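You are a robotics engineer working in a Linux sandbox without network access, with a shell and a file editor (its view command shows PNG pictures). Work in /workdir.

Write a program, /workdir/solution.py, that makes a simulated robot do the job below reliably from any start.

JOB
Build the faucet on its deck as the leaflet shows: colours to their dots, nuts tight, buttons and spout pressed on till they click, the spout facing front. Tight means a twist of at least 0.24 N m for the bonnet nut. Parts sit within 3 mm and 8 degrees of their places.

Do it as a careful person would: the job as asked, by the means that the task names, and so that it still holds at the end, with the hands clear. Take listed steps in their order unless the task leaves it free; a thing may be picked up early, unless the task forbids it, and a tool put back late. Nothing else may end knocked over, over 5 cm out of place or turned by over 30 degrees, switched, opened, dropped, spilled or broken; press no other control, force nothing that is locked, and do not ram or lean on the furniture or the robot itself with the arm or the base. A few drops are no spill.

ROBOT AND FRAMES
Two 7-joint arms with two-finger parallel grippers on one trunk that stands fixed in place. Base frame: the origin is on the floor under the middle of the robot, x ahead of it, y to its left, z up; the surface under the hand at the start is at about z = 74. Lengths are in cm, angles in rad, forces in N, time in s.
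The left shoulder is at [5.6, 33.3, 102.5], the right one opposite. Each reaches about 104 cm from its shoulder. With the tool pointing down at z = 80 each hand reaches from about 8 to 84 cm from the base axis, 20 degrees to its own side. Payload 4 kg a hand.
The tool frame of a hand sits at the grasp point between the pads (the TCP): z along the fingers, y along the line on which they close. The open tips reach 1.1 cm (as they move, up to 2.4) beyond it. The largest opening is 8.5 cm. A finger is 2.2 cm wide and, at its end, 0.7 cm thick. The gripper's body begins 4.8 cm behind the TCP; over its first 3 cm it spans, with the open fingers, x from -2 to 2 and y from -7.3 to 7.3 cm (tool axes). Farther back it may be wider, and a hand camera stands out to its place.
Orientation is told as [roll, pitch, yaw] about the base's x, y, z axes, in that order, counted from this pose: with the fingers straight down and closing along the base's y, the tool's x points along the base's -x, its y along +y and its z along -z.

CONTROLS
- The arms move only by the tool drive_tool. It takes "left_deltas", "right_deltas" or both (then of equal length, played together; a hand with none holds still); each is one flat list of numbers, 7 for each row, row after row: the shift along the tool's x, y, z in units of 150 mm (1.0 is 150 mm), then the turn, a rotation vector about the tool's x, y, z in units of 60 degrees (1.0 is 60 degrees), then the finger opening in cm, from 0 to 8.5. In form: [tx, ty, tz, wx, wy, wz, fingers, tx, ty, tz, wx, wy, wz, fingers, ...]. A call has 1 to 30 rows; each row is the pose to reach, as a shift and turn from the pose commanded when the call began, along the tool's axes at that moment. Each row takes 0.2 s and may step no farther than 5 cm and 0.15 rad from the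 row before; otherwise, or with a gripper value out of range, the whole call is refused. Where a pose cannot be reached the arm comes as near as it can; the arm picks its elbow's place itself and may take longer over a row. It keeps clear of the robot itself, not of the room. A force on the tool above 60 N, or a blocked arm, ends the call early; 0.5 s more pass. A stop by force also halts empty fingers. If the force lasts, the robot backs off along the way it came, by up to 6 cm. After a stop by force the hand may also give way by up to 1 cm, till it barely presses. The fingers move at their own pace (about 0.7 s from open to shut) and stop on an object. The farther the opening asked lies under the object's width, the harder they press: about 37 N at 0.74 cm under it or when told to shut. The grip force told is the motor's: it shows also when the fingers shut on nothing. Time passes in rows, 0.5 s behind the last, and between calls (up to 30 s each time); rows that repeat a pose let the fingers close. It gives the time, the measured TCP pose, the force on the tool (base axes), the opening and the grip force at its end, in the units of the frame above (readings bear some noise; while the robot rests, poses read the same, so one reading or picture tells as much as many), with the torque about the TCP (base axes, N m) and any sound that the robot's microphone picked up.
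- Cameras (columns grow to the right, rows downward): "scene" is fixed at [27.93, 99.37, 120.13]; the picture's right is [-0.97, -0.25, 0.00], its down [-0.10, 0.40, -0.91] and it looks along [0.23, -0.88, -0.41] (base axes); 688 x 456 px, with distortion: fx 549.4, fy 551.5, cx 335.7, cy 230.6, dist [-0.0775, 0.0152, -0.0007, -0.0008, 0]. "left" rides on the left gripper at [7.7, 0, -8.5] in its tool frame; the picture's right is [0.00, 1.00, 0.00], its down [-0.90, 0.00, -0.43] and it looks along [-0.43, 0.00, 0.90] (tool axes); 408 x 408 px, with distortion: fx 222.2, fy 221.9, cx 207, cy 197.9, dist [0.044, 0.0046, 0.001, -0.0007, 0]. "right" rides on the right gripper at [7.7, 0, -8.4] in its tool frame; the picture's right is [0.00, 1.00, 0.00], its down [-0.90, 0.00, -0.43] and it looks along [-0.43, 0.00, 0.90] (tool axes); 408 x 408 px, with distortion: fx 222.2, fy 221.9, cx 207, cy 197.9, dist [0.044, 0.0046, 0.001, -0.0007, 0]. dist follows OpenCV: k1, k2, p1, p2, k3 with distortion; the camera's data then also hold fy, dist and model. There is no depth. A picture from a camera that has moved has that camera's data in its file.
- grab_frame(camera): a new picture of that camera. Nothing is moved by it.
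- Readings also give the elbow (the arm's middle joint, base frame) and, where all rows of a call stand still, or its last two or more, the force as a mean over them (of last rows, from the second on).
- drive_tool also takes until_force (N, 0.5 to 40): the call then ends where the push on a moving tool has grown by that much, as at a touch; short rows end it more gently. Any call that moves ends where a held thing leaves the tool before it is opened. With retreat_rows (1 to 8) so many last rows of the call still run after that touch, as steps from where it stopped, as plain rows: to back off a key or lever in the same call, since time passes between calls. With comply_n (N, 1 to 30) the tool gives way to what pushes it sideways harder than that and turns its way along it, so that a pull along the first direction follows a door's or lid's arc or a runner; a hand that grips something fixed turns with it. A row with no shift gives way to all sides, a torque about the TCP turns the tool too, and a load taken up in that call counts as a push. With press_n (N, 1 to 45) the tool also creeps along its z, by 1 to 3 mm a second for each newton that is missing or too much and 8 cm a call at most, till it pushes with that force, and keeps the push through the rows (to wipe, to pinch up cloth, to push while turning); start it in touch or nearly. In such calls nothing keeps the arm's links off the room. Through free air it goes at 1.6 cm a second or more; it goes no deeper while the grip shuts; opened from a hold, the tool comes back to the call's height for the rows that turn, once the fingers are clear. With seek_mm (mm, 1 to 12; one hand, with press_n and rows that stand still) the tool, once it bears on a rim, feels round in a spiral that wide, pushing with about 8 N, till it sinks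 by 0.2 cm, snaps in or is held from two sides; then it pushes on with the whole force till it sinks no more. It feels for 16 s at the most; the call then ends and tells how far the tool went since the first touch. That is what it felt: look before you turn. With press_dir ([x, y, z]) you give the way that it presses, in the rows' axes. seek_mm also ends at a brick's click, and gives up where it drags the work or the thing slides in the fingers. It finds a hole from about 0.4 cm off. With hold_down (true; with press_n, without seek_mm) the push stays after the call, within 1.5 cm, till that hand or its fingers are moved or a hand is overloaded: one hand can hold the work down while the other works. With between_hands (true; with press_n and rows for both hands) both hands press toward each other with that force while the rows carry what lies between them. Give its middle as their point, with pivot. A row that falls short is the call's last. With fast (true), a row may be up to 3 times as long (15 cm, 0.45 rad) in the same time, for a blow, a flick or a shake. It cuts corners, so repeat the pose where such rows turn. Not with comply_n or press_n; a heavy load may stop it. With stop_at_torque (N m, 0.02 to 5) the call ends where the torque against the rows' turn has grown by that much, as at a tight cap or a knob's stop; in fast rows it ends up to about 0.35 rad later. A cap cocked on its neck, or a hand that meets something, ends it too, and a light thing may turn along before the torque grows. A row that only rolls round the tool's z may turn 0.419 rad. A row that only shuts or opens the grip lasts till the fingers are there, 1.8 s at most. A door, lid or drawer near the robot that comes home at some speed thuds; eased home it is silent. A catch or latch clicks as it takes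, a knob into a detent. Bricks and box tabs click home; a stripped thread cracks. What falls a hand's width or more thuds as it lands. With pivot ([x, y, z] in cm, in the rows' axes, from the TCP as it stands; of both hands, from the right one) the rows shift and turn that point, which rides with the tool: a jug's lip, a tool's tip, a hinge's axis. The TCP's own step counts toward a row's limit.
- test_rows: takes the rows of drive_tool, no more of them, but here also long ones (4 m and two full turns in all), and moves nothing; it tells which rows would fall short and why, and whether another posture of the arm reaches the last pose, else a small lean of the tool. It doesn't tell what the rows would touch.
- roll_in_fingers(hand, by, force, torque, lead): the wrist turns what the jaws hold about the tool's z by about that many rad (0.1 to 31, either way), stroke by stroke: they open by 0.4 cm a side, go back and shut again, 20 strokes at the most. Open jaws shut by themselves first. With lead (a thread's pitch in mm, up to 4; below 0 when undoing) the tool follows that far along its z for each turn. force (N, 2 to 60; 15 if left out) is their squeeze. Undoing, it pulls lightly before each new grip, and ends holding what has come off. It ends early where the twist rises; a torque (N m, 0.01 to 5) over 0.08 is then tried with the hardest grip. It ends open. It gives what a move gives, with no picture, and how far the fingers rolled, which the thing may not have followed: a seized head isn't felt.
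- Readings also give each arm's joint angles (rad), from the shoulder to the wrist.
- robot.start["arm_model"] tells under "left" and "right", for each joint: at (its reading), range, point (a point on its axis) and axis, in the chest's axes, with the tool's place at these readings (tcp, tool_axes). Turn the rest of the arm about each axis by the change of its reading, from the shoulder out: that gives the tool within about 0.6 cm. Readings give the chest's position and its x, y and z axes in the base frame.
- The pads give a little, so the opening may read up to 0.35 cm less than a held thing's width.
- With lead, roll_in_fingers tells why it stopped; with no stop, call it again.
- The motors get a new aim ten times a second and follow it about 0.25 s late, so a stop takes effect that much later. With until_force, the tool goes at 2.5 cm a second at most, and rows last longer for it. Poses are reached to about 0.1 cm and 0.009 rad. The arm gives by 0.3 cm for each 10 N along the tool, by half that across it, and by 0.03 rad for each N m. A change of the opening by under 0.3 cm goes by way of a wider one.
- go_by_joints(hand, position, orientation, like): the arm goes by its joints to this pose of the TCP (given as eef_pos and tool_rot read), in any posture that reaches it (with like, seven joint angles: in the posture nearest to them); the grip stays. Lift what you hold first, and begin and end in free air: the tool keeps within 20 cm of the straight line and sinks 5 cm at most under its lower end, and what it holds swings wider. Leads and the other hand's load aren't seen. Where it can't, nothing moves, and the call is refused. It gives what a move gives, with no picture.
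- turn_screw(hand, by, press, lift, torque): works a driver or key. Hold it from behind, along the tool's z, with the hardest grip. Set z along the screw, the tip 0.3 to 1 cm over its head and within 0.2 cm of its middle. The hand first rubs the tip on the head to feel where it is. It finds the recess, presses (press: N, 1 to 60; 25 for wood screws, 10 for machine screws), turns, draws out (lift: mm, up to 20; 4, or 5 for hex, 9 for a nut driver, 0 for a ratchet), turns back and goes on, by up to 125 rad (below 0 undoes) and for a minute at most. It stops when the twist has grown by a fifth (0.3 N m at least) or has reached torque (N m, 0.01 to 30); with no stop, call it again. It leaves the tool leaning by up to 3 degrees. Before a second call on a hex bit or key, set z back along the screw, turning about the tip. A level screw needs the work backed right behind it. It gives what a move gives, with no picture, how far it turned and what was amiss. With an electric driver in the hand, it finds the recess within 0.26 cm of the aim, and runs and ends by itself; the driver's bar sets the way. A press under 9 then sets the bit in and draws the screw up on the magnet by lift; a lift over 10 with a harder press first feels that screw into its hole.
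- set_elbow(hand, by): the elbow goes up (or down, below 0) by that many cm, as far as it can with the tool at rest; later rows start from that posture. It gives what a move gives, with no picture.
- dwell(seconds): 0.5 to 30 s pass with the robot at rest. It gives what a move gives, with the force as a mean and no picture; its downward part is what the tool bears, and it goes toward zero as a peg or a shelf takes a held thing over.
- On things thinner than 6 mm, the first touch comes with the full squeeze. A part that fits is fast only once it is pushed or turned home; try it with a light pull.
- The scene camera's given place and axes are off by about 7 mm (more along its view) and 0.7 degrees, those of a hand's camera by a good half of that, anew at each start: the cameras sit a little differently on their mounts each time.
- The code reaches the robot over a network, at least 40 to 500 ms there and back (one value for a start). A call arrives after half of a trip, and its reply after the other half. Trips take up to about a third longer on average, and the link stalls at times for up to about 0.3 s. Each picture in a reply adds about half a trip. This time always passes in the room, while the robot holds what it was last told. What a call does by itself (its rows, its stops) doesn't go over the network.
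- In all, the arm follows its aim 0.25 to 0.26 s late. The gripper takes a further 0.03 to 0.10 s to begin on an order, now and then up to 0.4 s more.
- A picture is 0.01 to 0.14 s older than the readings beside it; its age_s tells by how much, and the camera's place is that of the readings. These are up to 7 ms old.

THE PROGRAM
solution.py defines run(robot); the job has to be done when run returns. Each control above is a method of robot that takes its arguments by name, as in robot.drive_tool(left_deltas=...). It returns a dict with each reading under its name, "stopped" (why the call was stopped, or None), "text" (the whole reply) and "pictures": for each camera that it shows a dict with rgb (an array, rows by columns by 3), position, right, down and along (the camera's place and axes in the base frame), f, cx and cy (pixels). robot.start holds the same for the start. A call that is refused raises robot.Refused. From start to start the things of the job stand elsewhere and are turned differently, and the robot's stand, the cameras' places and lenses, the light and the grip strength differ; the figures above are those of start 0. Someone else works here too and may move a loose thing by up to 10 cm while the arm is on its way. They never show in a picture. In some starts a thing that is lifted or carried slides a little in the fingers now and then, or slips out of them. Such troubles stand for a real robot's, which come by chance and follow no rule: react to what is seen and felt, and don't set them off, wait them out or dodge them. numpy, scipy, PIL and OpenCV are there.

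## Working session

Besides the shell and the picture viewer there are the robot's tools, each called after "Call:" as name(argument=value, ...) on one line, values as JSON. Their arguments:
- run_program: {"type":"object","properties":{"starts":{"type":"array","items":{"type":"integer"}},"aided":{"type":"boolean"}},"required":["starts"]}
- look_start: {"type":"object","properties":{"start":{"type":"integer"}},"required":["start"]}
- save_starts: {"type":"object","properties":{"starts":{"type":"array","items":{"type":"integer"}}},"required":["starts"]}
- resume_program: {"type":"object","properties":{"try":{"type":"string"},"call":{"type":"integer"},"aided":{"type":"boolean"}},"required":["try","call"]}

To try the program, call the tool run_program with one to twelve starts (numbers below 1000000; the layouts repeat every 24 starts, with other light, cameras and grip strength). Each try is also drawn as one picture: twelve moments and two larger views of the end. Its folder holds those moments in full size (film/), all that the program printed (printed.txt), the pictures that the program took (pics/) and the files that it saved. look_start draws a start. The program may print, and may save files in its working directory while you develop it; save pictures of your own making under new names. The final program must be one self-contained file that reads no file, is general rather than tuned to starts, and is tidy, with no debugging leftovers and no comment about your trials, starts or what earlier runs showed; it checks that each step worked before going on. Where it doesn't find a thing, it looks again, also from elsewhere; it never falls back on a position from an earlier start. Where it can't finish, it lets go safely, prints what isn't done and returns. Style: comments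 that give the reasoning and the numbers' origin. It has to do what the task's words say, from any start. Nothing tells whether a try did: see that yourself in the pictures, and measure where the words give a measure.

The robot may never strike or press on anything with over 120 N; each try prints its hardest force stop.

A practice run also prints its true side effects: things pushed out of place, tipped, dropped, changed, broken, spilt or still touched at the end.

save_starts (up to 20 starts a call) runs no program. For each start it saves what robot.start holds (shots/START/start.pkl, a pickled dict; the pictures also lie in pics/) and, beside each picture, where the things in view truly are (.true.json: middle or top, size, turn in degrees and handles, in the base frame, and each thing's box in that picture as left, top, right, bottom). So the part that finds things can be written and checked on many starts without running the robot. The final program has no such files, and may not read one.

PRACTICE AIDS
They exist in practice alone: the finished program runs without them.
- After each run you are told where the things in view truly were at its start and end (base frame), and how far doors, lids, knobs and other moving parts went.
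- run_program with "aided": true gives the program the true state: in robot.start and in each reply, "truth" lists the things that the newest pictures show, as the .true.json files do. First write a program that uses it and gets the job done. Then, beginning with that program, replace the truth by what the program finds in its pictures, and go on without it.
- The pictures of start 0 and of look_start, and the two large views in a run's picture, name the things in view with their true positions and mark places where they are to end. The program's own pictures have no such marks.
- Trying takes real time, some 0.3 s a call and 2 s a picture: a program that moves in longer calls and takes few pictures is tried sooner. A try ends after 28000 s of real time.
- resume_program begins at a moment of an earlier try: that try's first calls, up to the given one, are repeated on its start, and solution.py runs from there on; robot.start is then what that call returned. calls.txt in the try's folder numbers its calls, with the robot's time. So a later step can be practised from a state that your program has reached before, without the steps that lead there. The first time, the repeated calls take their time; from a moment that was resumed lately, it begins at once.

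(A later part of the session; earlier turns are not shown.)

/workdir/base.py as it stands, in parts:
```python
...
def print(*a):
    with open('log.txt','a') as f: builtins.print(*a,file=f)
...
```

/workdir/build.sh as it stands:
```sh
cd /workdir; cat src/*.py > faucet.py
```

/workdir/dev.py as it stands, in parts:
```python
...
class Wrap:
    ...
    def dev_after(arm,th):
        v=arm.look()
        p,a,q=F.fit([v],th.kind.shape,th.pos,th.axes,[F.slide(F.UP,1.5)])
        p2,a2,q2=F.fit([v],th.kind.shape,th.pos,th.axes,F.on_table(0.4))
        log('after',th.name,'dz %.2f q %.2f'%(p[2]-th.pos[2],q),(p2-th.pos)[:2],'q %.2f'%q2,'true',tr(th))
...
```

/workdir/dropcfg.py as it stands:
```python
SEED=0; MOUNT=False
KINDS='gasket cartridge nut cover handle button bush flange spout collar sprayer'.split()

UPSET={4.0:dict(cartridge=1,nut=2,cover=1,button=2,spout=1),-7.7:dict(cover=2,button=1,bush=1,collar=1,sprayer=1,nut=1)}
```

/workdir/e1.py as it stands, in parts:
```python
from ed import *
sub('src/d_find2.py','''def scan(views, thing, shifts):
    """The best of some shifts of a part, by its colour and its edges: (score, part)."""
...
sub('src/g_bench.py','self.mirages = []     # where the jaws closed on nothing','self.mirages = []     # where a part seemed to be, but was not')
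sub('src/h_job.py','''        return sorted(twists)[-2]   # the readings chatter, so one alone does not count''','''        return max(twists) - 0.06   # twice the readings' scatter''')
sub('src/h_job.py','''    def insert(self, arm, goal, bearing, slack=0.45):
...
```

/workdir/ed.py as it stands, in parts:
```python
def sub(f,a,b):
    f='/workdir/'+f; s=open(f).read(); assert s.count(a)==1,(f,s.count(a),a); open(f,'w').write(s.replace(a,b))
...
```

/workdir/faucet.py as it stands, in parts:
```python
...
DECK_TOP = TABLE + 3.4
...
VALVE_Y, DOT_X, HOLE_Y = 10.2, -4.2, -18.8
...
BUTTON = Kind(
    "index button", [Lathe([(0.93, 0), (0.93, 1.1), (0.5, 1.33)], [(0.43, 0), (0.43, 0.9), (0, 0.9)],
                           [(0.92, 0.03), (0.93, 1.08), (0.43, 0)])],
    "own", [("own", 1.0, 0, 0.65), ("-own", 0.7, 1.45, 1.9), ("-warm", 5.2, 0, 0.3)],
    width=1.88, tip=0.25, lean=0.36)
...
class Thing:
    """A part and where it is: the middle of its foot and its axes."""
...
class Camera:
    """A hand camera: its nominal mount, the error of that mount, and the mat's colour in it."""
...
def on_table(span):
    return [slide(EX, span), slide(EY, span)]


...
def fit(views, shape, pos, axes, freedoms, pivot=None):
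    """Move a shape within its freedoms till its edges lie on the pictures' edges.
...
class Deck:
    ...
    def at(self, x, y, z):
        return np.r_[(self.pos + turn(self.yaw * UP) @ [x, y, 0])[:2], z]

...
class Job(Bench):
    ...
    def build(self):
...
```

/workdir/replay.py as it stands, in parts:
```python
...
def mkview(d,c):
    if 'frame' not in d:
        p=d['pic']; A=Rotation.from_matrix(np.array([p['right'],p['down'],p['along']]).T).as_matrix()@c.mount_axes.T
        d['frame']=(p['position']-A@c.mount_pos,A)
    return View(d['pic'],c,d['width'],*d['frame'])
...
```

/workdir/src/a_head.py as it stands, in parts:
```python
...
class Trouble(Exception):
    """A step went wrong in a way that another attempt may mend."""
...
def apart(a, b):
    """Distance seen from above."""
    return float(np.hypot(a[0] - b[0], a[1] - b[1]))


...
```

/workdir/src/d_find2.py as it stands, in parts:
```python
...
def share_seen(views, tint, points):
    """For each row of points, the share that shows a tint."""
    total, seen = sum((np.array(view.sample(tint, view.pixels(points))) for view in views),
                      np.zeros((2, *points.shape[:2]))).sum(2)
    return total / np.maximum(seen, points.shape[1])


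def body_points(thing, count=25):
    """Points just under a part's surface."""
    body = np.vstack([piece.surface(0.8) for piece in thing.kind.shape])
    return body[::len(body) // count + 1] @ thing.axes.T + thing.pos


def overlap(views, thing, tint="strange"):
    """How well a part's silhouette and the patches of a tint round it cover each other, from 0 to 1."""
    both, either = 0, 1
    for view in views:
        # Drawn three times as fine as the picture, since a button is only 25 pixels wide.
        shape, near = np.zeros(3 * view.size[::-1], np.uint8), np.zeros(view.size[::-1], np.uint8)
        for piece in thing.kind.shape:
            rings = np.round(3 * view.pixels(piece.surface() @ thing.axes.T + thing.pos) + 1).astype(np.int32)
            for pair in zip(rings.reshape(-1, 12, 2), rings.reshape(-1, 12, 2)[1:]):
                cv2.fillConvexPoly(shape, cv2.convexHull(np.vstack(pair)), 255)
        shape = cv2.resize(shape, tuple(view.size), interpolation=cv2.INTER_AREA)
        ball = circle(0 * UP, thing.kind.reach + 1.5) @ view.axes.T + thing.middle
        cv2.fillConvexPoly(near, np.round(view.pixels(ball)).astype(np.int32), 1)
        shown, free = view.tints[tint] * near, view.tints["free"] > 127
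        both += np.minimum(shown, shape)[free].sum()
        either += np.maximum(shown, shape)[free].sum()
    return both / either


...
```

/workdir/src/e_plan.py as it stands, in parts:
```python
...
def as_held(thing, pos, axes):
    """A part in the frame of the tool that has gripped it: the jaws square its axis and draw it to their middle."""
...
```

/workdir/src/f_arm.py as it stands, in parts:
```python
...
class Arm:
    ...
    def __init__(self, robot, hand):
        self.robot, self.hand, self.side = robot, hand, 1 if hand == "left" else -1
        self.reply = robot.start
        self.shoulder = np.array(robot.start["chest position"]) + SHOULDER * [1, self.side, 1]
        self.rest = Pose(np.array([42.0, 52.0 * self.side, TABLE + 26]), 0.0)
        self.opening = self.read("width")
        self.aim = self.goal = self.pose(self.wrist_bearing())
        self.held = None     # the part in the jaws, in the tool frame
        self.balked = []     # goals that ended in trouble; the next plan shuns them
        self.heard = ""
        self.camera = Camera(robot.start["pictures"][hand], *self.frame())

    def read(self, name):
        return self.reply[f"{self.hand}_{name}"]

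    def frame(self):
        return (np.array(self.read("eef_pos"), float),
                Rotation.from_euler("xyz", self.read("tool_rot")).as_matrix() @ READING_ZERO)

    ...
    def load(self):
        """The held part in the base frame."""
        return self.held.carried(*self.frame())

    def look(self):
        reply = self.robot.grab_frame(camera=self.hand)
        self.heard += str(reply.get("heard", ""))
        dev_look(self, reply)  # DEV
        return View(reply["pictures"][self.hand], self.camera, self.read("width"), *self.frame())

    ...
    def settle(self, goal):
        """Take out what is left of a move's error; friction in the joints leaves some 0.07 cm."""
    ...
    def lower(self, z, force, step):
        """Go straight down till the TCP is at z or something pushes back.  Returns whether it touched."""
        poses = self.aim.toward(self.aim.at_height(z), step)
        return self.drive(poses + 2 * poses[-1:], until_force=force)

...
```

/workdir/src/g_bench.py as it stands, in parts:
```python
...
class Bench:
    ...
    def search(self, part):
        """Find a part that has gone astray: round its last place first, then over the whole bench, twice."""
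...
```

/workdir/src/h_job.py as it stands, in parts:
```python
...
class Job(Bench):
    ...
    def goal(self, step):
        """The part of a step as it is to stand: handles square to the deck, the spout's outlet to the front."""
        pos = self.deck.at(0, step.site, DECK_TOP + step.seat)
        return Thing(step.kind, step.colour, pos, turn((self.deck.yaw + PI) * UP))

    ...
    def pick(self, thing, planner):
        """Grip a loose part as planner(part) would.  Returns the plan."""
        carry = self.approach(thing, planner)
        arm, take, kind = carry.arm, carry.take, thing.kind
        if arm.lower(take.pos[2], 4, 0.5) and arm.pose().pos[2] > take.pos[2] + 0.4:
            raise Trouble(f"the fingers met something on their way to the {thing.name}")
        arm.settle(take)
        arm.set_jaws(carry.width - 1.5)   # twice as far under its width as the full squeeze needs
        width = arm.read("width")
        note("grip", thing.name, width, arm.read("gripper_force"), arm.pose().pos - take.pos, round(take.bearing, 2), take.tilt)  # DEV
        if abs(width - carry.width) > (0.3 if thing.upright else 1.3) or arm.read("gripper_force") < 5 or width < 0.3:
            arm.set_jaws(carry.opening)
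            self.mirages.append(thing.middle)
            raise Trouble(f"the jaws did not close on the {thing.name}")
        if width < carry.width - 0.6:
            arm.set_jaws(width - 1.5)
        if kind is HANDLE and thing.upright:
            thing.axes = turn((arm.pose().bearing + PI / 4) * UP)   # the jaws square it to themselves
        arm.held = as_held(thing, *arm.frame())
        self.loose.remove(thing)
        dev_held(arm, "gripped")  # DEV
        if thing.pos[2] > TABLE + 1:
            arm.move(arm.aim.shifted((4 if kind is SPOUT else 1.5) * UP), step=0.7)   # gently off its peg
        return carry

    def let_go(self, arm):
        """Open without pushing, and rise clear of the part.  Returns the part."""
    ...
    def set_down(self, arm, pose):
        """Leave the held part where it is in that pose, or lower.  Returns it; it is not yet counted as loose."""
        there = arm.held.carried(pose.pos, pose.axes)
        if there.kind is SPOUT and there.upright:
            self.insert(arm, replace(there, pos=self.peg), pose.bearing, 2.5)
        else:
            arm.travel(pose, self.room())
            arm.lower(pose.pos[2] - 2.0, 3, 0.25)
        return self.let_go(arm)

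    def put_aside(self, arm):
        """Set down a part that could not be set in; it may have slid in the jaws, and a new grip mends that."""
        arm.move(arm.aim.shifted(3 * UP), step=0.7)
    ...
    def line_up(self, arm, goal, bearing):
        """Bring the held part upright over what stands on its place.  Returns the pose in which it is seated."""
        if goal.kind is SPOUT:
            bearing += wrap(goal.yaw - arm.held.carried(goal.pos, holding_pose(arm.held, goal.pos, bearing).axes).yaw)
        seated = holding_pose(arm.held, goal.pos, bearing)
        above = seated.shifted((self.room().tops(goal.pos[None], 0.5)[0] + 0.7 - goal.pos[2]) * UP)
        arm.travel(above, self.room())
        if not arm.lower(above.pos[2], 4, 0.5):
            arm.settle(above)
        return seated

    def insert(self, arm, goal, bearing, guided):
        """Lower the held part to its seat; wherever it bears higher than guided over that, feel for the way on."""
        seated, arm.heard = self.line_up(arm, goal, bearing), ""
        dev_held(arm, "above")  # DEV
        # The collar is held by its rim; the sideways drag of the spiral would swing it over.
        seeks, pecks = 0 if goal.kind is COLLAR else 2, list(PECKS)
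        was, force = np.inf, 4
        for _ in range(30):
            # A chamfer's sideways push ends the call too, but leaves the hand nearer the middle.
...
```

```bash
cd /workdir; cat src/e_plan.py; cat dev.py
```

```text
# -------------------------------------------------------------------------------- planning

READING_ZERO = np.diag([-1.0, 1.0, -1.0])   # the tool's axes when tool_rot reads zero
TILTS = (0.0, 0.12, 0.24, 0.36, 0.5, 0.65, 0.8)
UPPER_ARM, FOREARM, WRIST_BACK = 42.1, 31.4, 30.95   # by the arm's model; the last is from the wrist to the TCP
FOLDED, STRETCH = 28.0, 72.5   # shoulder to wrist: 3.5 cm off the elbow's stop, and 1 cm short of a straight arm
WRIST_STOP = 2.04              # the most that the wrist bends
ROOM_TO_GRIP, ROOM_TO_LET_GO = 2.2, 1.6   # how much wider than the part the jaws open


@dataclass(eq=False)
class Pose:
    """The TCP, the bearing of the hand's camera side, and how far the fingers lean to that side."""
    pos: np.ndarray
    bearing: float
    tilt: float = 0.0

    @property
    def axes(self):
        ahead, cos, sin = heading(self.bearing), np.cos(self.tilt), np.sin(self.tilt)
        return np.array([cos * ahead + sin * UP, heading(self.bearing - PI / 2), sin * ahead - cos * UP]).T

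    def shifted(self, by):
        return replace(self, pos=self.pos + by)

    def at_height(self, z):
        return replace(self, pos=np.r_[self.pos[:2], z])

    def like(self, other):
        return apart(self.pos, other.pos) < 8 and abs(self.bearing - other.bearing) < 0.2 and abs(self.tilt - other.tilt) < 0.15

    def toward(self, other, step):
        """Poses on the straight way to another, at most step and 0.13 rad apart; the last is the other."""
        turning = np.hypot(other.bearing - self.bearing, other.tilt - self.tilt)
        count = max(1, int(np.ceil(max(np.linalg.norm(other.pos - self.pos) / step, turning / 0.13))))
        return [Pose(*(a + k / count * (b - a) for a, b in
                       ((self.pos, other.pos), (self.bearing, other.bearing), (self.tilt, other.tilt))))
                for k in range(1, count + 1)]


@lru_cache(64)
def gripper_points(*openings):
    """Points on the hand's outside in the tool frame, about 1 cm apart."""
    def grid(xs, ys, zs):
        return [(x, side * y, z) for x in xs for y in ys for z in zs for side in (1, -1)]

    points = (grid((-2, 0, 2), np.arange(0, 7.4, 1.04), [-4.8])       # palm and links
              + grid((6.3, 7.4, 8.5, 9.6), (0, 0.85, 1.7), [-7.6])    # camera
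              + grid((-5, -4), (0, 1.2, 2.4), [-8.5])                 # box across from it
              + grid((5, 6.5, 8), (0, 1.6, 3.2, 4.7), (-14, -16)))    # housing behind it
    for opening in openings:
        half, tip = opening / 2, tip_reach(opening)
        points += grid((-1.1, 0, 1.1), (half, half + 0.7), [tip])
        points += grid((-1.1, 0, 1.1), (half, half + 1.45), tip - np.array([0.6, 1.6, 2.6]))
        for back in (3.5, 4.3, 5.1, 5.9):
            points += grid((-2, 0, 2), (half, min(7.3, half + 1.5 + 1.3 * (back - 3.2))), [tip - back])
    return np.vstack([points] + [circle(z * UP, 4.7) for z in (-8, -12, -16, -21, -26, -31)])


class Room:
    """The height of all that stands on the bench, from columns (outline, top)."""
    CELL, LOW = 0.25, BENCH[0] - 30

    def __init__(self, columns, floor=TABLE):
        tops = np.full(((BENCH[1] + 30 - self.LOW) / self.CELL).astype(int), floor, np.float32)
        for outline, top in sorted(columns, key=lambda column: column[1]):
            corners = np.round((outline[:, 1::-1] - self.LOW[::-1]) / self.CELL).astype(np.int32)
            cv2.fillConvexPoly(tops, cv2.convexHull(corners), float(max(top, floor)))
        self.widened = {0: tops}

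    def tops(self, points, margin):
        """The highest top within margin of each point."""
        if margin not in self.widened:
            size = 2 * int(round(margin / self.CELL)) + 1
            self.widened[margin] = cv2.dilate(self.widened[0], cv2.getStructuringElement(cv2.MORPH_ELLIPSE, (size, size)))
        tops = self.widened[margin]
        cells = np.clip(np.round((points[:, :2] - self.LOW) / self.CELL).astype(int), 0, np.array(tops.shape) - 1)
        return tops[cells[:, 0], cells[:, 1]]

    def level(self, points, radius):
        """Whether there is only table, or only deck, within radius of each point."""
        around = np.vstack([circle(0 * UP, r) for r in (0, radius / 2, radius)])
        tops = self.tops((points[:, None] + around).reshape(-1, 3), 0).reshape(-1, len(around))
        return np.isclose(tops, TABLE).all(1) | np.isclose(tops, DECK_TOP).all(1)

    def lowest(self, pose, body, margin):
        """The height of the TCP at which a body (points in the tool frame) comes down on something."""
        offsets = body @ pose.axes.T
        return float((self.tops(pose.pos + offsets, margin) - offsets[:, 2]).max())

    def route(self, poses, body, least):
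        """Poses 2.4 cm apart, raised so that they keep 2 cm from everything, and no higher than that.

        The way climbs and sinks at 45 degrees and does not dip between two obstacles.
        """
        need = np.array([max(self.lowest(pose, body, 2.0) + 1.8, least) for pose in poses])
        need[0], need[-1] = max(need[0], poses[0].pos[2]), max(need[-1], poses[-1].pos[2])
        rows = np.arange(len(poses))
        z = (need - 2.4 * np.abs(rows[:, None] - rows)).max(1)
        z = np.minimum(np.maximum.accumulate(z), np.maximum.accumulate(z[::-1])[::-1])
        return [pose.at_height(height) for pose, height in zip(poses, z)]


def hold_on(thing, tilt):
    """What the jaws close on at an upright part, and the height of their ends over its foot."""
    if thing.kind is HANDLE and tilt > 0.4:
        return 2.2, 1.0             # leaning fingers do not fit between its arms; their corners take the hub
    if thing.kind is GASKET and abs(thing.pos[2] - RACK_TOP) > 0.4:
        return GASKET.width, 0.07   # off its pedestal, the fingers cannot end below it
    return thing.kind.width, thing.kind.tip


def grip_pose(thing, bearing, tilt):
    """Where the tool stands to grip an upright part.

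    A leaning finger's lower corner comes to the height that hold_on gives, and the part's
    axis runs through the middle of the finger's section up to 0.8 cm above that corner.
    """
    pose, (width, tip) = Pose(np.zeros(3), bearing, tilt), hold_on(thing, tilt)
    slope, rise = max(np.tan(tilt), 1e-6), min(0.8, thing.kind.height - tip - 0.1)
    middle = (min(rise / slope, 2.2 / np.cos(tilt) - rise * slope) - rise * slope) / 2
    corner = thing.pos + tip * UP - middle * heading(bearing)
    return pose.shifted(corner + pose.axes @ [1.1, 0, -tip_reach(width)])


def in_range(bearings, outward):
    """Those bearings that the wrist can turn to, counted round outward."""
    return [outward + d for d in wrap(np.array(bearings) - outward) if abs(d) < 2.3]


def grip_bearings(thing, outward):
    """Bearings at which the jaws can take an upright part."""
    if thing.kind is HANDLE:
        return in_range(thing.yaw + PI / 4 + np.arange(4) * PI / 2, outward)   # the fingers go between its arms
    if thing.kind is SPOUT:
        return in_range([thing.yaw + PI], outward)                             # the bend passes out under the palm
    return in_range(outward + np.arange(24) * PI / 12, outward)


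def pose_cost(arm, pose, room, body):
    """What a working pose costs: lean, twist, stretch, crowding and past trouble.  Infinite where it cannot be had."""
    above = pose.shifted(8 * UP)   # from where it is approached
    stretch, bend = arm.stretch(above), max(arm.wrist_bend(pose), arm.wrist_bend(above))
    if stretch > STRETCH or bend > WRIST_STOP or arm.unfolded(pose) is not pose:
        return np.inf
    # More than 30 cm across the middle is the other arm's place.
    if arm.side * pose.pos[1] < -30 or room.lowest(pose, body, 0.25) > pose.pos[2] + 0.02:
        return np.inf
    tight = [room.lowest(pose, body, margin) > pose.pos[2] + 0.02 for margin in (0.75, 1.25, 2.0)]
    return (abs(pose.tilt) * (1.5 + 0.1 * max(45 - stretch, 0)) + 0.15 * abs(pose.bearing - arm.outward(pose.pos))
            + 0.005 * stretch + 0.1 * max(stretch - 68, 0) + 3 * max(bend - 1.8, 0)
            + np.dot(tight, (1.2, 0.5, 0.2)) + 0.6 * sum(map(pose.like, arm.balked)))


def best_grip(arm, thing, tilt, room, slack):
    """The cheapest way for one arm to hold a part where it stands: (cost, pose)."""
    body = gripper_points(thing.kind.width, thing.kind.width + slack)
    poses = [grip_pose(thing, bearing, tilt) for bearing in grip_bearings(thing, arm.outward(thing.pos))]
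    return min(((pose_cost(arm, pose, room, body), pose) for pose in poses),
               key=lambda option: option[0], default=(np.inf, None))


@dataclass
class Carry:
    """A planned move of a part by one arm, the width at which the jaws should shut on it, and how far they open."""
    cost: float
    arm: object
    take: Pose
    put: Pose
    width: float
    opening: float


def plan_carry(arms, thing, from_room, goal, to_room):
    """The cheapest move of an upright part to its place; the lean stays the same, so the part stays upright."""
    plans = []
    for arm, tilt in itertools.product(arms, (t for t in TILTS if t <= thing.kind.lean)):
        take_cost, take = best_grip(arm, thing, tilt, from_room, ROOM_TO_GRIP)
        if take_cost < np.inf:
            put_cost, put = best_grip(arm, goal, tilt, to_room, ROOM_TO_LET_GO)
            if put_cost < np.inf:
                plans.append(Carry(take_cost + put_cost, arm, take, put, hold_on(thing, tilt)[0],
                                   thing.kind.width + ROOM_TO_GRIP))
    return min(plans, key=lambda plan: plan.cost, default=None)


def as_held(thing, pos, axes):
    """A part in the frame of the tool that has gripped it: the jaws square its axis and draw it to their middle."""
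    held = thing.within(pos, axes)
    axis = held.axes[:, 2]
    held = held.turned(np.cross(axis, unit(axis * [1, 0, 1])), held.pos + (held.kind.tip + 0.5) * axis)
    held.pos[1] = 0
    return held


def upright_tilt(held):
    """The lean of the tool in which a held part is upright."""
    return np.arctan2(held.axes[0, 2], -held.axes[2, 2])


def holding_pose(held, pos, bearing):
    """The pose in which a held part is upright with its foot at pos."""
    pose = Pose(np.zeros(3), bearing, upright_tilt(held))
    return pose.shifted(pos - pose.axes @ held.pos)


# A fallen part is stood up by taking it with the tool leaning one way and setting it down leaning the
# other.  At these limits the camera, or the box across from it, is about level with the finger ends.
LEANS = np.linspace(-0.75, 1.15, 20)
# Where to hold the long parts then, as (height, width): near their middle, so that they do not swing round.
HOLDS = {CARTRIDGE: [(2.3, 2.56)], SPRAYER: [(6.2, 2.7), (8.7, 3.45)], SPOUT: [(8.4, 1.8), (6.4, 1.8), (3.0, 2.7)]}


def putting_tilt(held):
    """The lean in which to set a held part down, how far it then is from upright, and whether it will stand."""
    upright = upright_tilt(held)
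    tilt = np.clip(upright, LEANS[0], LEANS[-1])
    stands = abs(upright - tilt) < 0.45 * held.kind.topples
    if not stands:   # it is laid on its side, for the next move to stand up
        tilt = np.clip(upright - np.sign(upright - tilt) * 1.45, LEANS[0], LEANS[-1])
    return tilt, abs(upright - tilt), stands


def best_put(arm, held, width, room, spots):
    """The cheapest pose in which to set a held part down on one of the spots, or None."""
    tilt, _, stands = putting_tilt(held)
    body = gripper_points(width, max(width, held.kind.width) + ROOM_TO_LET_GO)
    options = [(np.inf, None)]
    for twist in np.linspace(-2.2, 2.2, 11):
        for rank, spot in enumerate(spots):
            outward = arm.outward(spot)
            pose = Pose(np.zeros(3), outward + twist, tilt)
            part = held.carried(pose.pos, pose.axes)
            pose = pose.shifted(spot - np.r_[(part.pos if stands else part.middle)[:2], part.surface()[:, 2].min()])
            # Should the hand touch the bench first, a fall of 0.7 cm does no harm.
            cost = pose_cost(arm, pose.shifted(0.7 * UP), room, body) + 0.003 * rank
            if not stands:   # the next grip leans back from its top, so that has to point away and be near
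                cost += 0.1 * max(apart(spot, arm.shoulder) - 54, 0) - part.axes[:, 2] @ heading(outward)
            elif held.kind is SPOUT:   # the next grip has to come from behind its bend
                cost += 3 * max(abs(wrap(part.yaw + PI - outward)) - 1.6, 0)
            options.append((cost, pose))
    return min(options, key=lambda option: option[0])[1]


def cross_grips(arm, thing, room, slack):
    """The ways in which the jaws can take a part across its axis, however it lies: (cost, pose, width)."""
    kind, axis = thing.kind, thing.axes[:, 2]
    outward = arm.outward(thing.middle)
    bearings = (grip_bearings(thing, outward) if kind is HANDLE else
                in_range(np.arctan2(axis[1], axis[0]) + np.arange(24) * PI / 12, outward))
    for height, width in HOLDS.get(kind, [(kind.tip + 0.5, kind.width)]):
        body = gripper_points(width, width + slack)
        # The pads should cover the hold well; where something is in the way, an edge of them has to do.
        for bearing, tilt, depth in itertools.product(bearings, LEANS, (1.2, 0.6, 0.2)):
            askew = abs(axis @ heading(bearing + PI / 2))
            for aside in (0, 0.35, -0.35, 0.7, -0.7) if askew < 0.45 else []:
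                pose = Pose(thing.pos + height * axis, bearing, tilt)
                pose = pose.shifted(pose.axes @ [aside, 0, depth - tip_reach(width)])
                cost = pose_cost(arm, pose.shifted(-0.05 * UP), room, body)
                if cost < np.inf and thing.within(pose.pos, pose.axes).surface()[:, 2].min() > -4.3:   # off the palm
                    yield cost + 4 * askew + abs(aside) + 1.2 - depth, pose, width
                    break


def usual_grips(arm, thing, room, slack):
    """The best grip from above in each lean, for a part that stands: (cost, pose, width)."""
    for tilt in TILTS if thing.upright else []:
        cost, pose = best_grip(arm, thing, tilt, room, slack)
        if pose is not None and cost < np.inf:
            yield cost, pose, hold_on(thing, tilt)[0]


def putting_cost(held, body):
    """What it costs to set down a part that is held so: lean, a drop, and the risk that it falls or a second move."""
    tilt, left, stands = putting_tilt(held)
    up = Pose(np.zeros(3), 0, tilt).axes[2]
    drop = max((held.surface() @ up).min() - (body @ up).min(), 0)   # where the hand touches the bench first
    if left > 1.65 or drop > 0.6:
        return np.inf
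    return 1.5 * abs(tilt) + 2 * drop + (2 * left / held.kind.topples if stands else 8)


def plan_regrip(arms, thing, room, spots_for):
    """A move that stands a part on a free spot, or else lays it there so that the next move can."""
    flips = [thing.turned(PI * thing.axes[:, 0], thing.middle)] if thing.kind in REVERSIBLE and thing.lean > 1 else []
    for grips, slack in itertools.product((usual_grips, cross_grips), (ROOM_TO_GRIP, 1.0)):
        takes = []
        for arm, part in itertools.product(arms, [thing] + flips):
            for cost, take, width in grips(arm, part, room, slack):
                held = as_held(part, take.pos, take.axes)
                opening = (width if grips is cross_grips else part.kind.width) + slack
                takes.append((Carry(cost + putting_cost(held, gripper_points(width)), arm, take, None, width, opening), held))
        for carry, held in sorted(takes, key=lambda option: option[0].cost)[:12]:
            put = carry.cost < np.inf and best_put(carry.arm, held, carry.width, room, spots_for(held))
            if put:
                return replace(carry, put=put)
    return None


def plan_drag(arms, thing, room):
    """How shut fingers that bear on a part can draw it toward open ground: (arm, first pose, last pose), or None."""
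    body, cloud, options = gripper_points(0), thing.surface(), []
    start = np.r_[thing.middle[:2], cloud[:, 2].max()]
    for arm, tilt, way in itertools.product(arms, (0.0, 0.36), circle(0 * UP, 5.0)):
        crowding = np.mean([room.tops(cloud + share * way, 1.5) > cloud[:, 2] for share in (0.3, 0.6, 1.0)])
        for bearing in in_range(np.arctan2(way[1], way[0]) + np.arange(4) * PI / 2, arm.outward(start)):
            first = Pose(start - 0.1 * way, bearing, tilt)
            first = first.shifted(-tip_reach(0) * first.axes[:, 2])
            cost = sum(pose_cost(arm, first.shifted(share * way), room, body) for share in (0, 0.5, 1)) / 3
            options.append((cost + 10 * crowding, arm, first, first.shifted(way)))
    cost, *drag = min(options, key=lambda option: option[0])
    return drag if cost < np.inf else None
"""development wrapper: logs every call and keeps pictures"""
import sys,os,pickle,builtins,time,traceback,re
import numpy as np
np.set_printoptions(suppress=True,precision=2,linewidth=250)
class State: t=0; n=0; truth=None; pics=0; robot=None
def log(*a):
    with open('log.txt','a') as f: builtins.print('%6.1f #%d'%(State.t,State.n),*a,file=f)
class Wrap:
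    def __init__(s,r): s.r=r; s.start=r.start; s.Refused=r.Refused
    def __getattr__(s,name):
        def f(**kw):
            r=getattr(s.r,name)(**kw); State.n+=1; State.t=r.get('time_s',State.t)
            if r.get('truth'): State.truth=r['truth']
            h=kw.get('hand') or ('left' if 'left_deltas' in kw else 'right')
            if name!='grab_frame' and h+'_eef_pos' in r:
                o={k:v for k,v in kw.items() if 'deltas' not in k and k not in('hand','position','orientation','like','press_dir')}
                ex={k:v for k,v in r.items() if not re.match('(left|right)(_| joints)|chest|text|truth|pictures|time_s|stopped',k)}
                log('  .',name[:5],h[0],len(kw.get(h+'_deltas',[]))//7,o or '',r[h+'_eef_pos'],r[h+'_tool_rot'],'F',r[h+'_force'],'T',r[h+'_torque'],'w',r[h+'_width'],r[h+'_gripper_force'],'j',np.round(r[h+'_joint angles'],1),(r['stopped'] or '').split(';')[0],ex or '')
            elif r.get('heard'): log('  . heard',r['heard'])
            return r
        return f
def install(F):
    def dev_look(arm,reply):
        pickle.dump(dict(pic=reply['pictures'][arm.hand],hand=arm.hand,frame=arm.frame(),keys=list(reply),width=arm.read('width'),truth=reply.get('truth'),error=arm.camera.error,mat=arm.camera.mat,mount=(arm.camera.mount_pos,arm.camera.mount_axes),held=arm.held and (arm.held.kind.name,arm.held.colour,arm.held.pos,arm.held.axes)),open('p%04d.pkl'%State.n,'wb'))
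    def tr(th):
        if not State.truth: return None
        c=th.pos+th.axes[:,2]*th.kind.height/2
        T=[t for t in State.truth if th.kind.name in t['name'] and np.linalg.norm(np.array(t['centre'])-c)<4]
        return [(np.array(t['centre'])-c,t['tilt'],t['yaw']) for t in T]
    def dev_held(arm,tag):
        v=arm.look(); th=arm.load(); x,y,z=v.tool_axes.T
        d=F.unit(np.cross(y,th.pos-v.eye))
        p,a,q=F.fit([v],th.kind.shape,th.pos,th.axes,[F.slide(d,1.0)])
        log('held',tag,th.name,'across %.2f q %.2f'%((p-th.pos)@d,q),'true',[(e@v.tool_axes,t,yw) for e,t,yw in tr(th) or []])
    def dev_after(arm,th):
        v=arm.look()
        p,a,q=F.fit([v],th.kind.shape,th.pos,th.axes,[F.slide(F.UP,1.5)])
        p2,a2,q2=F.fit([v],th.kind.shape,th.pos,th.axes,F.on_table(0.4))
        log('after',th.name,'dz %.2f q %.2f'%(p[2]-th.pos[2],q),(p2-th.pos)[:2],'q %.2f'%q2,'true',tr(th))
    def dev_chart(b,views):
        log('leaflet',b.leaflet,'fixtures',[(o.min(0)[:2],o.max(0)[:2],z) for o,z in b.fixtures])
        import cv2
        r=b.room(); im=cv2.applyColorMap(np.clip((r.widened[0]-74)*16,0,255).astype(np.uint8),cv2.COLORMAP_TURBO)
        cv2.polylines(im,[np.round((b.mat[:,1::-1]-r.LOW[::-1])/r.CELL).astype(np.int32)],True,(255,255,255))
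        cv2.imwrite('room.png',im[-100:100:-1,-100:100:-1])
    def dev_final(b):
        for y in (9,-9):
            b.picture(b.nearer_arm(b.deck.at(0,y,0)),b.deck.at(-8,y,110),0.0,0.445)
        for a in b.arms: a.park(b.room())
        log('deck',b.deck)
    F.dev_final=dev_final
    def dev_found(th):
        T=[t for t in State.truth or [] if th.kind.name in t['name'] and (th.colour or '') in t['name']]
        T=sorted(T,key=lambda t:F.apart(t['centre'],th.middle))[:1]
        log('!found',th.name,th.middle,'lean %d'%np.degrees(th.lean),'true',[(np.array(t['centre'])-th.middle,t['tilt']) for t in T])
    F.dev_found=dev_found; F.dev_offers=lambda *a:None
    F.note=log; F.print=lambda *a:log('PRINT',*a); F.dev_look=dev_look; F.dev_held=dev_held; F.dev_after=dev_after; F.dev_chart=dev_chart
def run(robot,fn=None):
    import faucet as F
    install(F); t=time.process_time()
    try: (fn or F.run)(Wrap(robot))
    except Exception: log('CRASH',traceback.format_exc()); print('CRASH')
    log('END cpu',time.process_time()-t)
```

```bash
cd /workdir; cat > /tmp/e.py <<'EOF'
import sys; sys.path.insert(0,'/workdir')
from ed import *
sub('src/f_arm.py','''        self.held = None     # the part in the jaws, in the tool frame
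''','''        self.held = None     # the part in the jaws, in the tool frame
        self.gripped_at = 0  # and the opening at which they shut on it
''')
sub('src/h_job.py','''        arm.held = as_held(thing, *arm.frame())
''','''        arm.held, arm.gripped_at = as_held(thing, *arm.frame()), arm.read("width")
''')
sub('src/h_job.py','''        if not arm.lower(above.pos[2], 4, 0.5):
            arm.settle(above)
        return seated
''','''        if not arm.lower(above.pos[2], 4, 0.5):
            arm.settle(above)
        self.check_seat(arm, goal)
        return seated

    def check_seat(self, arm, goal):
        """A part that is well held keeps the opening to 0.1 cm, and its post guides it to within 0.2 cm of the axis."""
        if abs(arm.read("width") - arm.gripped_at) > 0.35:
            raise Trouble(f"the {goal.name} has turned in the jaws")
        if apart(arm.load().pos, goal.pos) > 0.7:
            raise Trouble(f"the {goal.name} has gone beside its place")
''')
sub('src/h_job.py','''            self.let_go(arm)
            dev_after(arm, goal)  # DEV
            if fit([arm.look()], goal.kind.shape, goal.pos, goal.axes, on_table(0.4))[2] < 0.2:
''','''            self.check_seat(arm, goal)
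            self.let_go(arm)
            dev_after(arm, goal)  # DEV
            if not in_place(arm.look(), goal):
''')
sub('src/d_find2.py','''def overlap(views''','''def in_place(view, goal):
    """Whether a picture shows a part where it belongs.  A button's edges are much like those of the hub under it."""
    if goal.kind is BUTTON and share_seen([view], goal.tint, body_points(goal)[None])[0] < 0.5:
        return False
    return fit([view], goal.kind.shape, goal.pos, goal.axes, on_table(0.4))[2] > 0.2   # bare mat gives less


def overlap(views''')
EOF
python3 /tmp/e.py; sh build.sh; ls runs | tail -30; cat t_ins.py | head -40; cat t_held.py | head -30; grep -n "after index" runs/020_start15/log.txt
```

```text
015_start44
016_start33
016_start36
016_start38
016_start44
017_start0
017_start33
017_start38
018_start0
018_start25
018_start38
019_start13
019_start15
019_start16
019_start17
019_start18
019_start21
020_start13
020_start15
020_start16
020_start17
020_start18
020_start21
020_start25
020_start33
021_start22
021_start23
022_start0
023_start1
023_start2
import re,glob,sys,numpy as np
np.set_printoptions(suppress=True,precision=2,linewidth=200)
rows={}
for d in sorted(sum((glob.glob(f'runs/{a}*') for a in sys.argv[1:]),[])):
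    cur=None
    for l in open(d+'/log.txt'):
        l=l.replace('array','').replace('np.float64','')
        m=re.search(r'held above (?:red |blue )?(.*?) across (\S+) q (\S+) true \[(?:\(+\[(.*?)\]\), (\d+))?',l)
        if m: cur=dict(run=d[5:],ac=float(m.group(2)),tr=m.group(4),seq=[]); rows.setdefault(m.group(1),[]).append(cur)
        m=re.search(r' insert .*? (True|False) (\S+) \[(.*?)\]',l)
        if m and cur: cur['seq'].append('%s(%s)'%(m.group(2),' '.join(m.group(3).split())))
        if 'seek_mm' in l and cur: cur['seq'].append('SEEK')
for k,v in rows.items():
    print(k,len(v),'first go',sum(len(r['seq'])==1 for r in v),'seeks',sum('SEEK' in r['seq'] for r in v),'final high',np.percentile([float(r['seq'][-1].split('(')[0]) for r in v if r['seq'] and r['seq'][-1]!='SEEK'],[0,50,90]))
    for r in v:
        if 'SEEK' in r['seq']: print('    ',r['run'],'ac',r['ac'],'['+re.sub(' ','',r['tr'] or '')+']',' '.join(r['seq'])[:150])
from replay import *
KS={k.name:k for k in [k for k,c,n in KIT]+[SPOUT]}
def cases(pats,tag):
    for run in sorted(sum((glob.glob(f'runs/{a}*') for a in pats),[])):
        for m in re.finditer(r'#(\d+) held '+tag,open(run+'/log.txt').read()):
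            n=int(m.group(1)); d=pickle.load(open(f'{run}/p{n:04d}.pkl','rb'))
            c=Camera.__new__(Camera); c.mount_pos,c.mount_axes=d['mount']; c.error=d['error']; c.mat=d['mat']
            v=mkview(d,c); nm,col,p,a=d['held']; th=Thing(KS[nm],col,p,a).carried(v.tool_pos,v.tool_axes)
            cen=th.pos+th.axes[:,2]*th.kind.height/2
            T=[t for t in d['truth'] or [] if nm in t['name'] and np.linalg.norm(np.array(t['centre'])-cen)<4]
            yield run,n,v,th,(np.array(T[0]['centre'])-cen if T else None),(T[0]['tilt'] if T else None)
if __name__=='__main__':
    R={}
    for run,n,v,th,e,tilt in cases(('012','013','015'),'gripped'):
        if e is None or tilt>10: continue
        y=v.tool_axes[:,1]; x=unit(np.cross(UP,y)); x*=np.sign(x@v.tool_axes[:,0])
        p,a,q=fit([v],th.kind.shape,th.pos,th.axes,[slide(x,0.35)])
        p2,a,q2=fit([v],th.kind.shape,th.pos,th.axes,[slide(x,0.35),slide(y,0.2)])
        R.setdefault(th.kind.name,[]).append((e@x,e@y,e[2],e@x-(p-th.pos)@x,e@x-(p2-th.pos)@x,(p2-th.pos)@y,q,q2))
    print('kind: true x,y,z | x after 1-dof | x after 2-dof | fitted y | q q2')
    for k,r in R.items(): r=np.array(r); print('%-15s'%k,len(r),'mean',r.mean(0),'sd',r.std(0)[:6],'minq',r[:,6:].min(0))
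```

```bash
cd /workdir; export OMP_NUM_THREADS=1; time python3 t_plan.py 2>&1 | tail -75
```

```text
0 gasket NONE lean 8 at [65.63 -8.04 74.61] move gasket drag Pose(pos=array([65.63, -7.54, 77.62]), bearing=np.float64(-1.6653345369377348e-16), tilt=0.0) [ 0. -5.  0.] 4s
1 gasket NONE lean 7 at [65.7  -7.07 74.9 ] drag Pose(pos=array([65.7 , -6.57, 77.84]), bearing=np.float64(-3.885780586188048e-16), tilt=0.0) [ 0. -5.  0.] 4s
3 bonnet nut lean 37 left cost 6.0 w 3.5/5.8 take b0.2 t0.35 put [45.6  17.77 76.86] b-0.4 t-0.14 2s
4 valve cover lean 90 left cost 3.2 w 4.5/6.8 take b0.9 t-0.25 put [68.8  18.41 77.3 ] b-1.1 t1.15 1s
5 cross handle lean 16 right cost 2.3 w 3.3/5.5 take b1.5 t0.25 put [ 45.06 -17.98  76.93] b0.4 t-0.03 1s
6 red index button lean 90 left cost 6.0 w 1.9/4.1 take b-2.2 t-0.05 put [68.17 31.12 75.78] b-0.9 t1.15 1s
8 valve cover NONE lean 0 at [66.51 18.44 76.35] 4s
13 sprayer collar lean 179 right cost 11.9 w 4.2/6.4 take b0.1 t-0.35 put [34.96 11.9  76.64] b0.1 t1.15 3s
14 side sprayer lean 86 right cost 3.0 w 3.5/5.7 take b1.7 t-0.45 put [ 65.5  -41.17  83.25] b-1.0 t1.05 1s
17 red cartridge NONE lean 101 at [61.06 11.72 75.04] drag Pose(pos=array([60.56, 11.72, 79.06]), bearing=np.float64(-1.6653345369377348e-16), tilt=0.0) [5. 0. 0.] 1s
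21 red index button NONE lean 66 at [57.91  9.6  76.87] drag Pose(pos=array([57.66,  8.65, 80.13]), bearing=np.float64(0.7853981633974483), tilt=0.36) [-3.54  3.54  0.  ] 1s
22 blue cartridge lean 101 right cost 10.3 w 2.6/4.8 take b1.9 t0.05 put [43.74  1.84 76.41] b0.7 t0.36 1s
28 side sprayer lean 86 left cost 5.2 w 3.5/5.7 take b-1.1 t0.85 put [36.81  8.35 84.06] b-0.7 t-0.65 1s
29 gasket lean 56 right cost 3.0 w 5.2/7.4 take b2.7 t-0.35 put [ 36.36 -11.75  76.27] b0.6 t-0.75 1s
33 valve cover lean 26 left cost 1.4 w 4.5/6.8 take b0.2 t0.05 put [65.54 21.09 77.35] b-0.2 t0.51 2s
36 blue cartridge lean 101 right cost 13.5 w 2.6/4.8 take b1.6 t0.25 put [36.54  8.93 76.62] b0.0 t0.57 1s
42 gasket lean 69 right cost 3.1 w 5.2/7.4 take b0.1 t0.55 put [36.32 -5.71 76.36] b0.7 t-0.75 1s
46 blue cartridge lean 80 left cost 3.5 w 2.6/4.8 take b0.9 t-0.25 put [40.74  4.99 76.94] b0.7 t1.15 1s
47 bonnet nut lean 0 left cost 0.6 w 3.5/5.8 take b0.2 t0.00 put [44.99 18.   76.6 ] b-0.4 t0.00 1s
48 valve cover lean 93 right cost 5.1 w 4.5/6.8 take b1.6 t-0.15 put [41.95 12.   77.62] b0.0 t1.15 1s
49 cross handle lean 10 right cost 3.3 w 3.3/5.5 take b-0.6 t-0.05 put [41.83 -3.14 76.51] b0.7 t0.13 1s
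53 gasket lean 42 right cost 6.2 w 5.2/7.4 take b0.1 t0.15 put [50.08 14.64 75.97] b0.4 t0.88 1s
59 blue cartridge NONE lean 101 at [72.24 -3.77 75.64] 1s
102 red cartridge lean 82 left cost 3.0 w 2.6/4.8 take b-0.6 t-0.35 put [34.63  2.19 77.01] b0.5 t1.10 1s
119 spout NONE lean 93 at [ 52.57 -22.48  75.25] move sprayer collar drag Pose(pos=array([ 52.76, -22.02,  79.37]), bearing=np.float64(-0.392699081698725), tilt=0.0) [-1.91 -4.62  0.  ] 2s
128 sprayer collar lean 67 right cost 5.7 w 4.2/6.4 take b2.4 t0.05 put [ 62.65 -27.53  77.27] b1.0 t1.15 1s
137 side sprayer NONE lean 90 at [ 55.2  -18.88  75.05] drag Pose(pos=array([ 55.7 , -18.88,  79.21]), bearing=np.float64(-3.885780586188048e-16), tilt=0.0) [-5.  0.  0.] 2s
150 cross handle lean 0 right cost 3.5 w 3.3/5.5 take b1.2 t-0.05 put [ 42.39 -14.8   76.51] b0.5 t-0.05 1s
160 swivel bush lean 0 right cost 3.5 w 2.8/5.0 take b-0.0 t-0.25 put [ 42.44 -29.96  76.62] b0.1 t-0.25 2s
169 spout flange lean 92 left cost 4.0 w 5.2/7.4 take b0.3 t-0.05 put [ 40.58 -11.98  76.43] b-0.0 t1.15 1s
172 spout lean 104 right cost 5.8 w 1.8/4.0 take b1.2 t-0.65 put [ 63.05 -52.85  82.35] b0.6 t1.15 1s
173 spout lean 83 right cost 2.5 w 1.8/4.0 take b0.8 t-0.35 put [ 63.87 -51.05  82.05] b-1.2 t1.11 1s
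176 spout lean 83 right cost 2.4 w 1.8/4.0 take b0.2 t-0.35 put [ 63.87 -51.05  84.05] b-1.2 t1.10 1s
181 sprayer collar lean 92 right cost 2.8 w 4.2/6.4 take b1.3 t-0.55 put [ 62.39 -36.67  76.94] b0.8 t1.07 1s
68 cases 34 direct 8 none
real	0m29.033s
user	0m56.258s
sys	0m0.391s
```

```bash
cd /workdir; export OMP_NUM_THREADS=1; cat replay.py; cat > t_btn.py <<'EOF'
from replay import *
import ast
for run in sorted(glob.glob('runs/020*')+glob.glob('runs/019*')+glob.glob('runs/023*')+glob.glob('runs/018*')):
    L=open(run+'/log.txt').read()
    m=re.search(r'deck Deck\(pos=array\(\[(.*?)\]\), yaw=np.float64\((.*?)\), sides=(.*)\)',L)
    if not m: continue
    deck=Deck(np.array([float(x) for x in m.group(1).split(',')]),float(m.group(2)),ast.literal_eval(m.group(3)))
    for m in re.finditer(r'#(\d+) after (red|blue) index',L):
        n=int(m.group(1)); d=pickle.load(open(f'{run}/p{n:04d}.pkl','rb'))
        c=Camera.__new__(Camera); c.mount_pos,c.mount_axes=d['mount']; c.error=d['error']; c.mat=d['mat']
        v=mkview(d,c); col=m.group(2)
        g=Thing(BUTTON,col,deck.at(0,deck.sides[col]*VALVE_Y,DECK_TOP+7.1),np.eye(3))
        print(run,col,share_seen([v],g.tint,body_points(g)[None]),in_place(v,g))
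EOF
python3 t_btn.py
```

```text
"""offline: rebuild views from a run's pickles"""
from faucet import *
import faucet as F, pickle, glob, json, sys, time, resource, re
np.set_printoptions(suppress=True,precision=2,linewidth=220)
F.note=lambda *a:None
for n in('dev_chart','dev_look'): setattr(F,n,lambda *a:None)
def mkview(d,c):
    if 'frame' not in d:
        p=d['pic']; A=Rotation.from_matrix(np.array([p['right'],p['down'],p['along']]).T).as_matrix()@c.mount_axes.T
        d['frame']=(p['position']-A@c.mount_pos,A)
    return View(d['pic'],c,d['width'],*d['frame'])
def load(run,upto=10**9,calibrated=True,lo=0):
    fs=sorted(glob.glob(run+'/p0*.pkl')); cams={}; out=[]
    for f in fs:
        n=int(f[-8:-4])
        if n>upto+250: break
        d=pickle.load(open(f,'rb')); h=d['hand']
        if h not in cams:
            c=cams[h]=Camera.__new__(Camera); c.mount_pos,c.mount_axes=d['mount']; c.error=np.zeros(6)
        cams[h].mat=d['mat']
        if calibrated: cams[h].error=d['error']
        if lo<=n<=upto: out.append((n,d))
    V=[]
    for n,d in out:
        v=mkview(d,cams[d['hand']]); v.n=n; v.d={k:d[k] for k in('truth','held','hand')}; V.append(v)
    return V
def truth(s):
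    T={}
    for c in('scene','left','right'):
        for t in json.load(open(f'shots/{s%24}/pics/000_{c}.true.json'))['things']: T[t['name'],tuple(t['centre'])]=t
    return list(T.values())
def draw(view,th,col=(0,255,255),im=None,sc=2):
    if im is None: im=cv2.resize(view.rgb[:,:,::-1].copy(),None,fx=sc,fy=sc,interpolation=cv2.INTER_CUBIC)
    p,a=seen_edges(th.kind.shape,(view.eye-th.pos)@th.axes); p=p@th.axes.T+th.pos
    for u in view.pixels(p[view.shows(p)]): im[int(round(u[1]*sc+(sc-1)/2)),int(round(u[0]*sc+(sc-1)/2))]=col
    return im
def crop(im,view,pos,r,sc=2):
    u=(view.pixels(pos)*sc).astype(int); im=cv2.copyMakeBorder(im,r,r,r,r,0); u=np.clip(u,0,408*sc-1)
    return im[u[1]:u[1]+2*r,u[0]:u[0]+2*r]
if __name__=='__main__':
    V=load('runs/013_start3',45); t=time.process_time(); b=Bench.__new__(Bench); b.loose=[];b.mounted=[];b.pedestals=[]
    b.deck=find_deck(V[:10]); find_spout(V[10:12],np.array([66,-50,74.]),5.4); b.chart(V[:10]); calibrate(V[:10]+V[12:],b.deck); b.chart(V[:10])
    print(len(b.loose),'cpu',time.process_time()-t,'peak MB',resource.getrusage(resource.RUSAGE_SELF).ru_maxrss/1024)
runs/020_start13 red [1.] True
runs/020_start15 red [1.] True
runs/020_start15 blue [1.] True
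runs/020_start16 red [1.] True
runs/020_start16 blue [1.] True
runs/020_start17 red [1.] True
runs/020_start17 blue [0.99] True
runs/020_start18 red [1.] True
runs/020_start18 blue [1.] True
runs/020_start25 red [1.] True
runs/020_start25 blue [1.] True
runs/020_start33 red [1.] True
runs/020_start33 blue [0.98] True
runs/023_start2 red [0.] False
runs/023_start2 blue [0.99] True
```

```bash
cd /workdir; cat > mkfinal.sh <<'EOF'
cd /workdir; sh build.sh; grep -v '# DEV$' faucet.py > solution.py; python3 -m py_compile solution.py; grep -n 'note(\|dev_' solution.py; wc -l solution.py
EOF
sh mkfinal.sh; awk 'length>120{print FILENAME": "FNR": "length}' solution.py | wc -l;  awk 'length>124{print FNR": "$0}' solution.py; python3 - <<'EOF'
import ast,re
s=open('/workdir/solution.py').read(); t=ast.parse(s)
names=set()
for n in ast.walk(t):
    if isinstance(n,(ast.FunctionDef,ast.ClassDef)): names.add(n.name)
for n in t.body:
    if isinstance(n,ast.Assign):
        for x in ast.walk(n.targets[0]):
            if isinstance(x,ast.Name): names.add(x.id)
for k in sorted(names):
    if len(re.findall(r'\b'+k+r'\b',s))<2: print('unused',k)
EOF
```

```text
2096 solution.py
19
412:             clear = [room.tops(self.eye + (self.eye[2] - z) * steps, 0.25) < z for z in np.arange(TABLE + 0.2, self.eye[2] - 5, 0.5)]
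986:         return apart(self.pos, other.pos) < 8 and abs(self.bearing - other.bearing) < 0.2 and abs(self.tilt - other.tilt) < 0.15
1248:                 takes.append((Carry(cost + putting_cost(held, gripper_points(width)), arm, take, None, width, opening), held))
1630:         plan = Plan(views, np.maximum(thing.pos[:2] - span - 4, BENCH[0]), np.minimum(thing.pos[:2] + span + 4, BENCH[1] + 4))
1655:                      or any(np.linalg.norm(thing.middle - other.middle) < 1 for other in self.mounted if other.kind is thing.kind))
1798:             twist = wrap(Rotation.from_matrix(thing.axes @ was.axes.T).as_rotvec()[2], PI / 2) * (thing.kind is HANDLE or not thing.upright)
unused __post_init__
unused __str__
unused run
```

```bash
cd /workdir; awk 'length>120 && !/# DEV$/{print FILENAME":"FNR": "$0}' src/*.py
```

```text
src/c_view.py:103:             clear = [room.tops(self.eye + (self.eye[2] - z) * steps, 0.25) < z for z in np.arange(TABLE + 0.2, self.eye[2] - 5, 0.5)]
src/c_view.py:153:         g = np.sqrt(np.einsum("...c,...c", across, across)) - 0.7 * np.sqrt(np.einsum("...c,...c", lengthwise, lengthwise))
src/d_find.py:22:                 weight = ramp(np.hypot(x - float(view.eye[0]), y - float(view.eye[1])), float(reach), 0.4 * float(reach))
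src/d_find.py:208:             points = np.dstack([grid[:, :1] + cos * q[:, 0] - sin * q[:, 1], grid[:, 1:2] + sin * q[:, 0] + cos * q[:, 1],
src/d_find.py:210:             total, seen = np.sum([view.sample(tint, view.pixels(points)) for view in facing_region(views, best[:2], 42)], 0)
src/d_find2.py:16:     """A part's axes at some angles from upright, in all directions: 0.26 rad apart, or 1 cm at the ends of a long one."""
src/d_find2.py:97:     freedoms = on_table(0.3) + [spin(UP, twist)] + ([] if level else [slide(UP, 0.45), spin(EX, twist), spin(EY, twist)])
src/d_find2.py:106:     rings = [(BEND, 1.0), (BEND, 3.0)] if kind is SPOUT else [(0.3, 0.8), (0.8 * min(kind.radius, 2.6), 0.6), (1.0, 2.0)]
src/e_plan.py:32:         return apart(self.pos, other.pos) < 8 and abs(self.bearing - other.bearing) < 0.2 and abs(self.tilt - other.tilt) < 0.15
src/e_plan.py:77:             self.widened[margin] = cv2.dilate(self.widened[0], cv2.getStructuringElement(cv2.MORPH_ELLIPSE, (size, size)))
src/e_plan.py:294:                 takes.append((Carry(cost + putting_cost(held, gripper_points(width)), arm, take, None, width, opening), held))
src/f_arm.py:158:         """Turn what the jaws stand round, stroke by stroke.  Returns whether its twist rose, and how far they rolled."""
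src/g_bench.py:180:             self.fixtures.append((rectangle(self.pedestals[1], np.arctan2(-left[0], left[1]), (-3, 3), 12.5), TABLE + 0.6))
src/g_bench.py:183:             if all(apart(middle, thing.pos) > (7 if thing.kind is GASKET else 1.5)   # neither that board nor a brass part
src/g_bench.py:191:         plan = Plan(views, np.maximum(thing.pos[:2] - span - 4, BENCH[0]), np.minimum(thing.pos[:2] + span + 4, BENCH[1] + 4))
src/g_bench.py:217:                      or any(np.linalg.norm(thing.middle - other.middle) < 1 for other in self.mounted if other.kind is thing.kind))
src/g_bench.py:278:         """Pictures from above tell a height only to some 0.3 cm; a part that seems to lie in the ground is put on it."""
src/h_job.py:28:         place = {0: "middle post", HOLE_Y: "sprayer hole"}.get(self.site, "left valve" if self.site > 0 else "right valve")
src/h_job.py:82:             twist = wrap(Rotation.from_matrix(thing.axes @ was.axes.T).as_rotvec()[2], PI / 2) * (thing.kind is HANDLE or not thing.upright)
```

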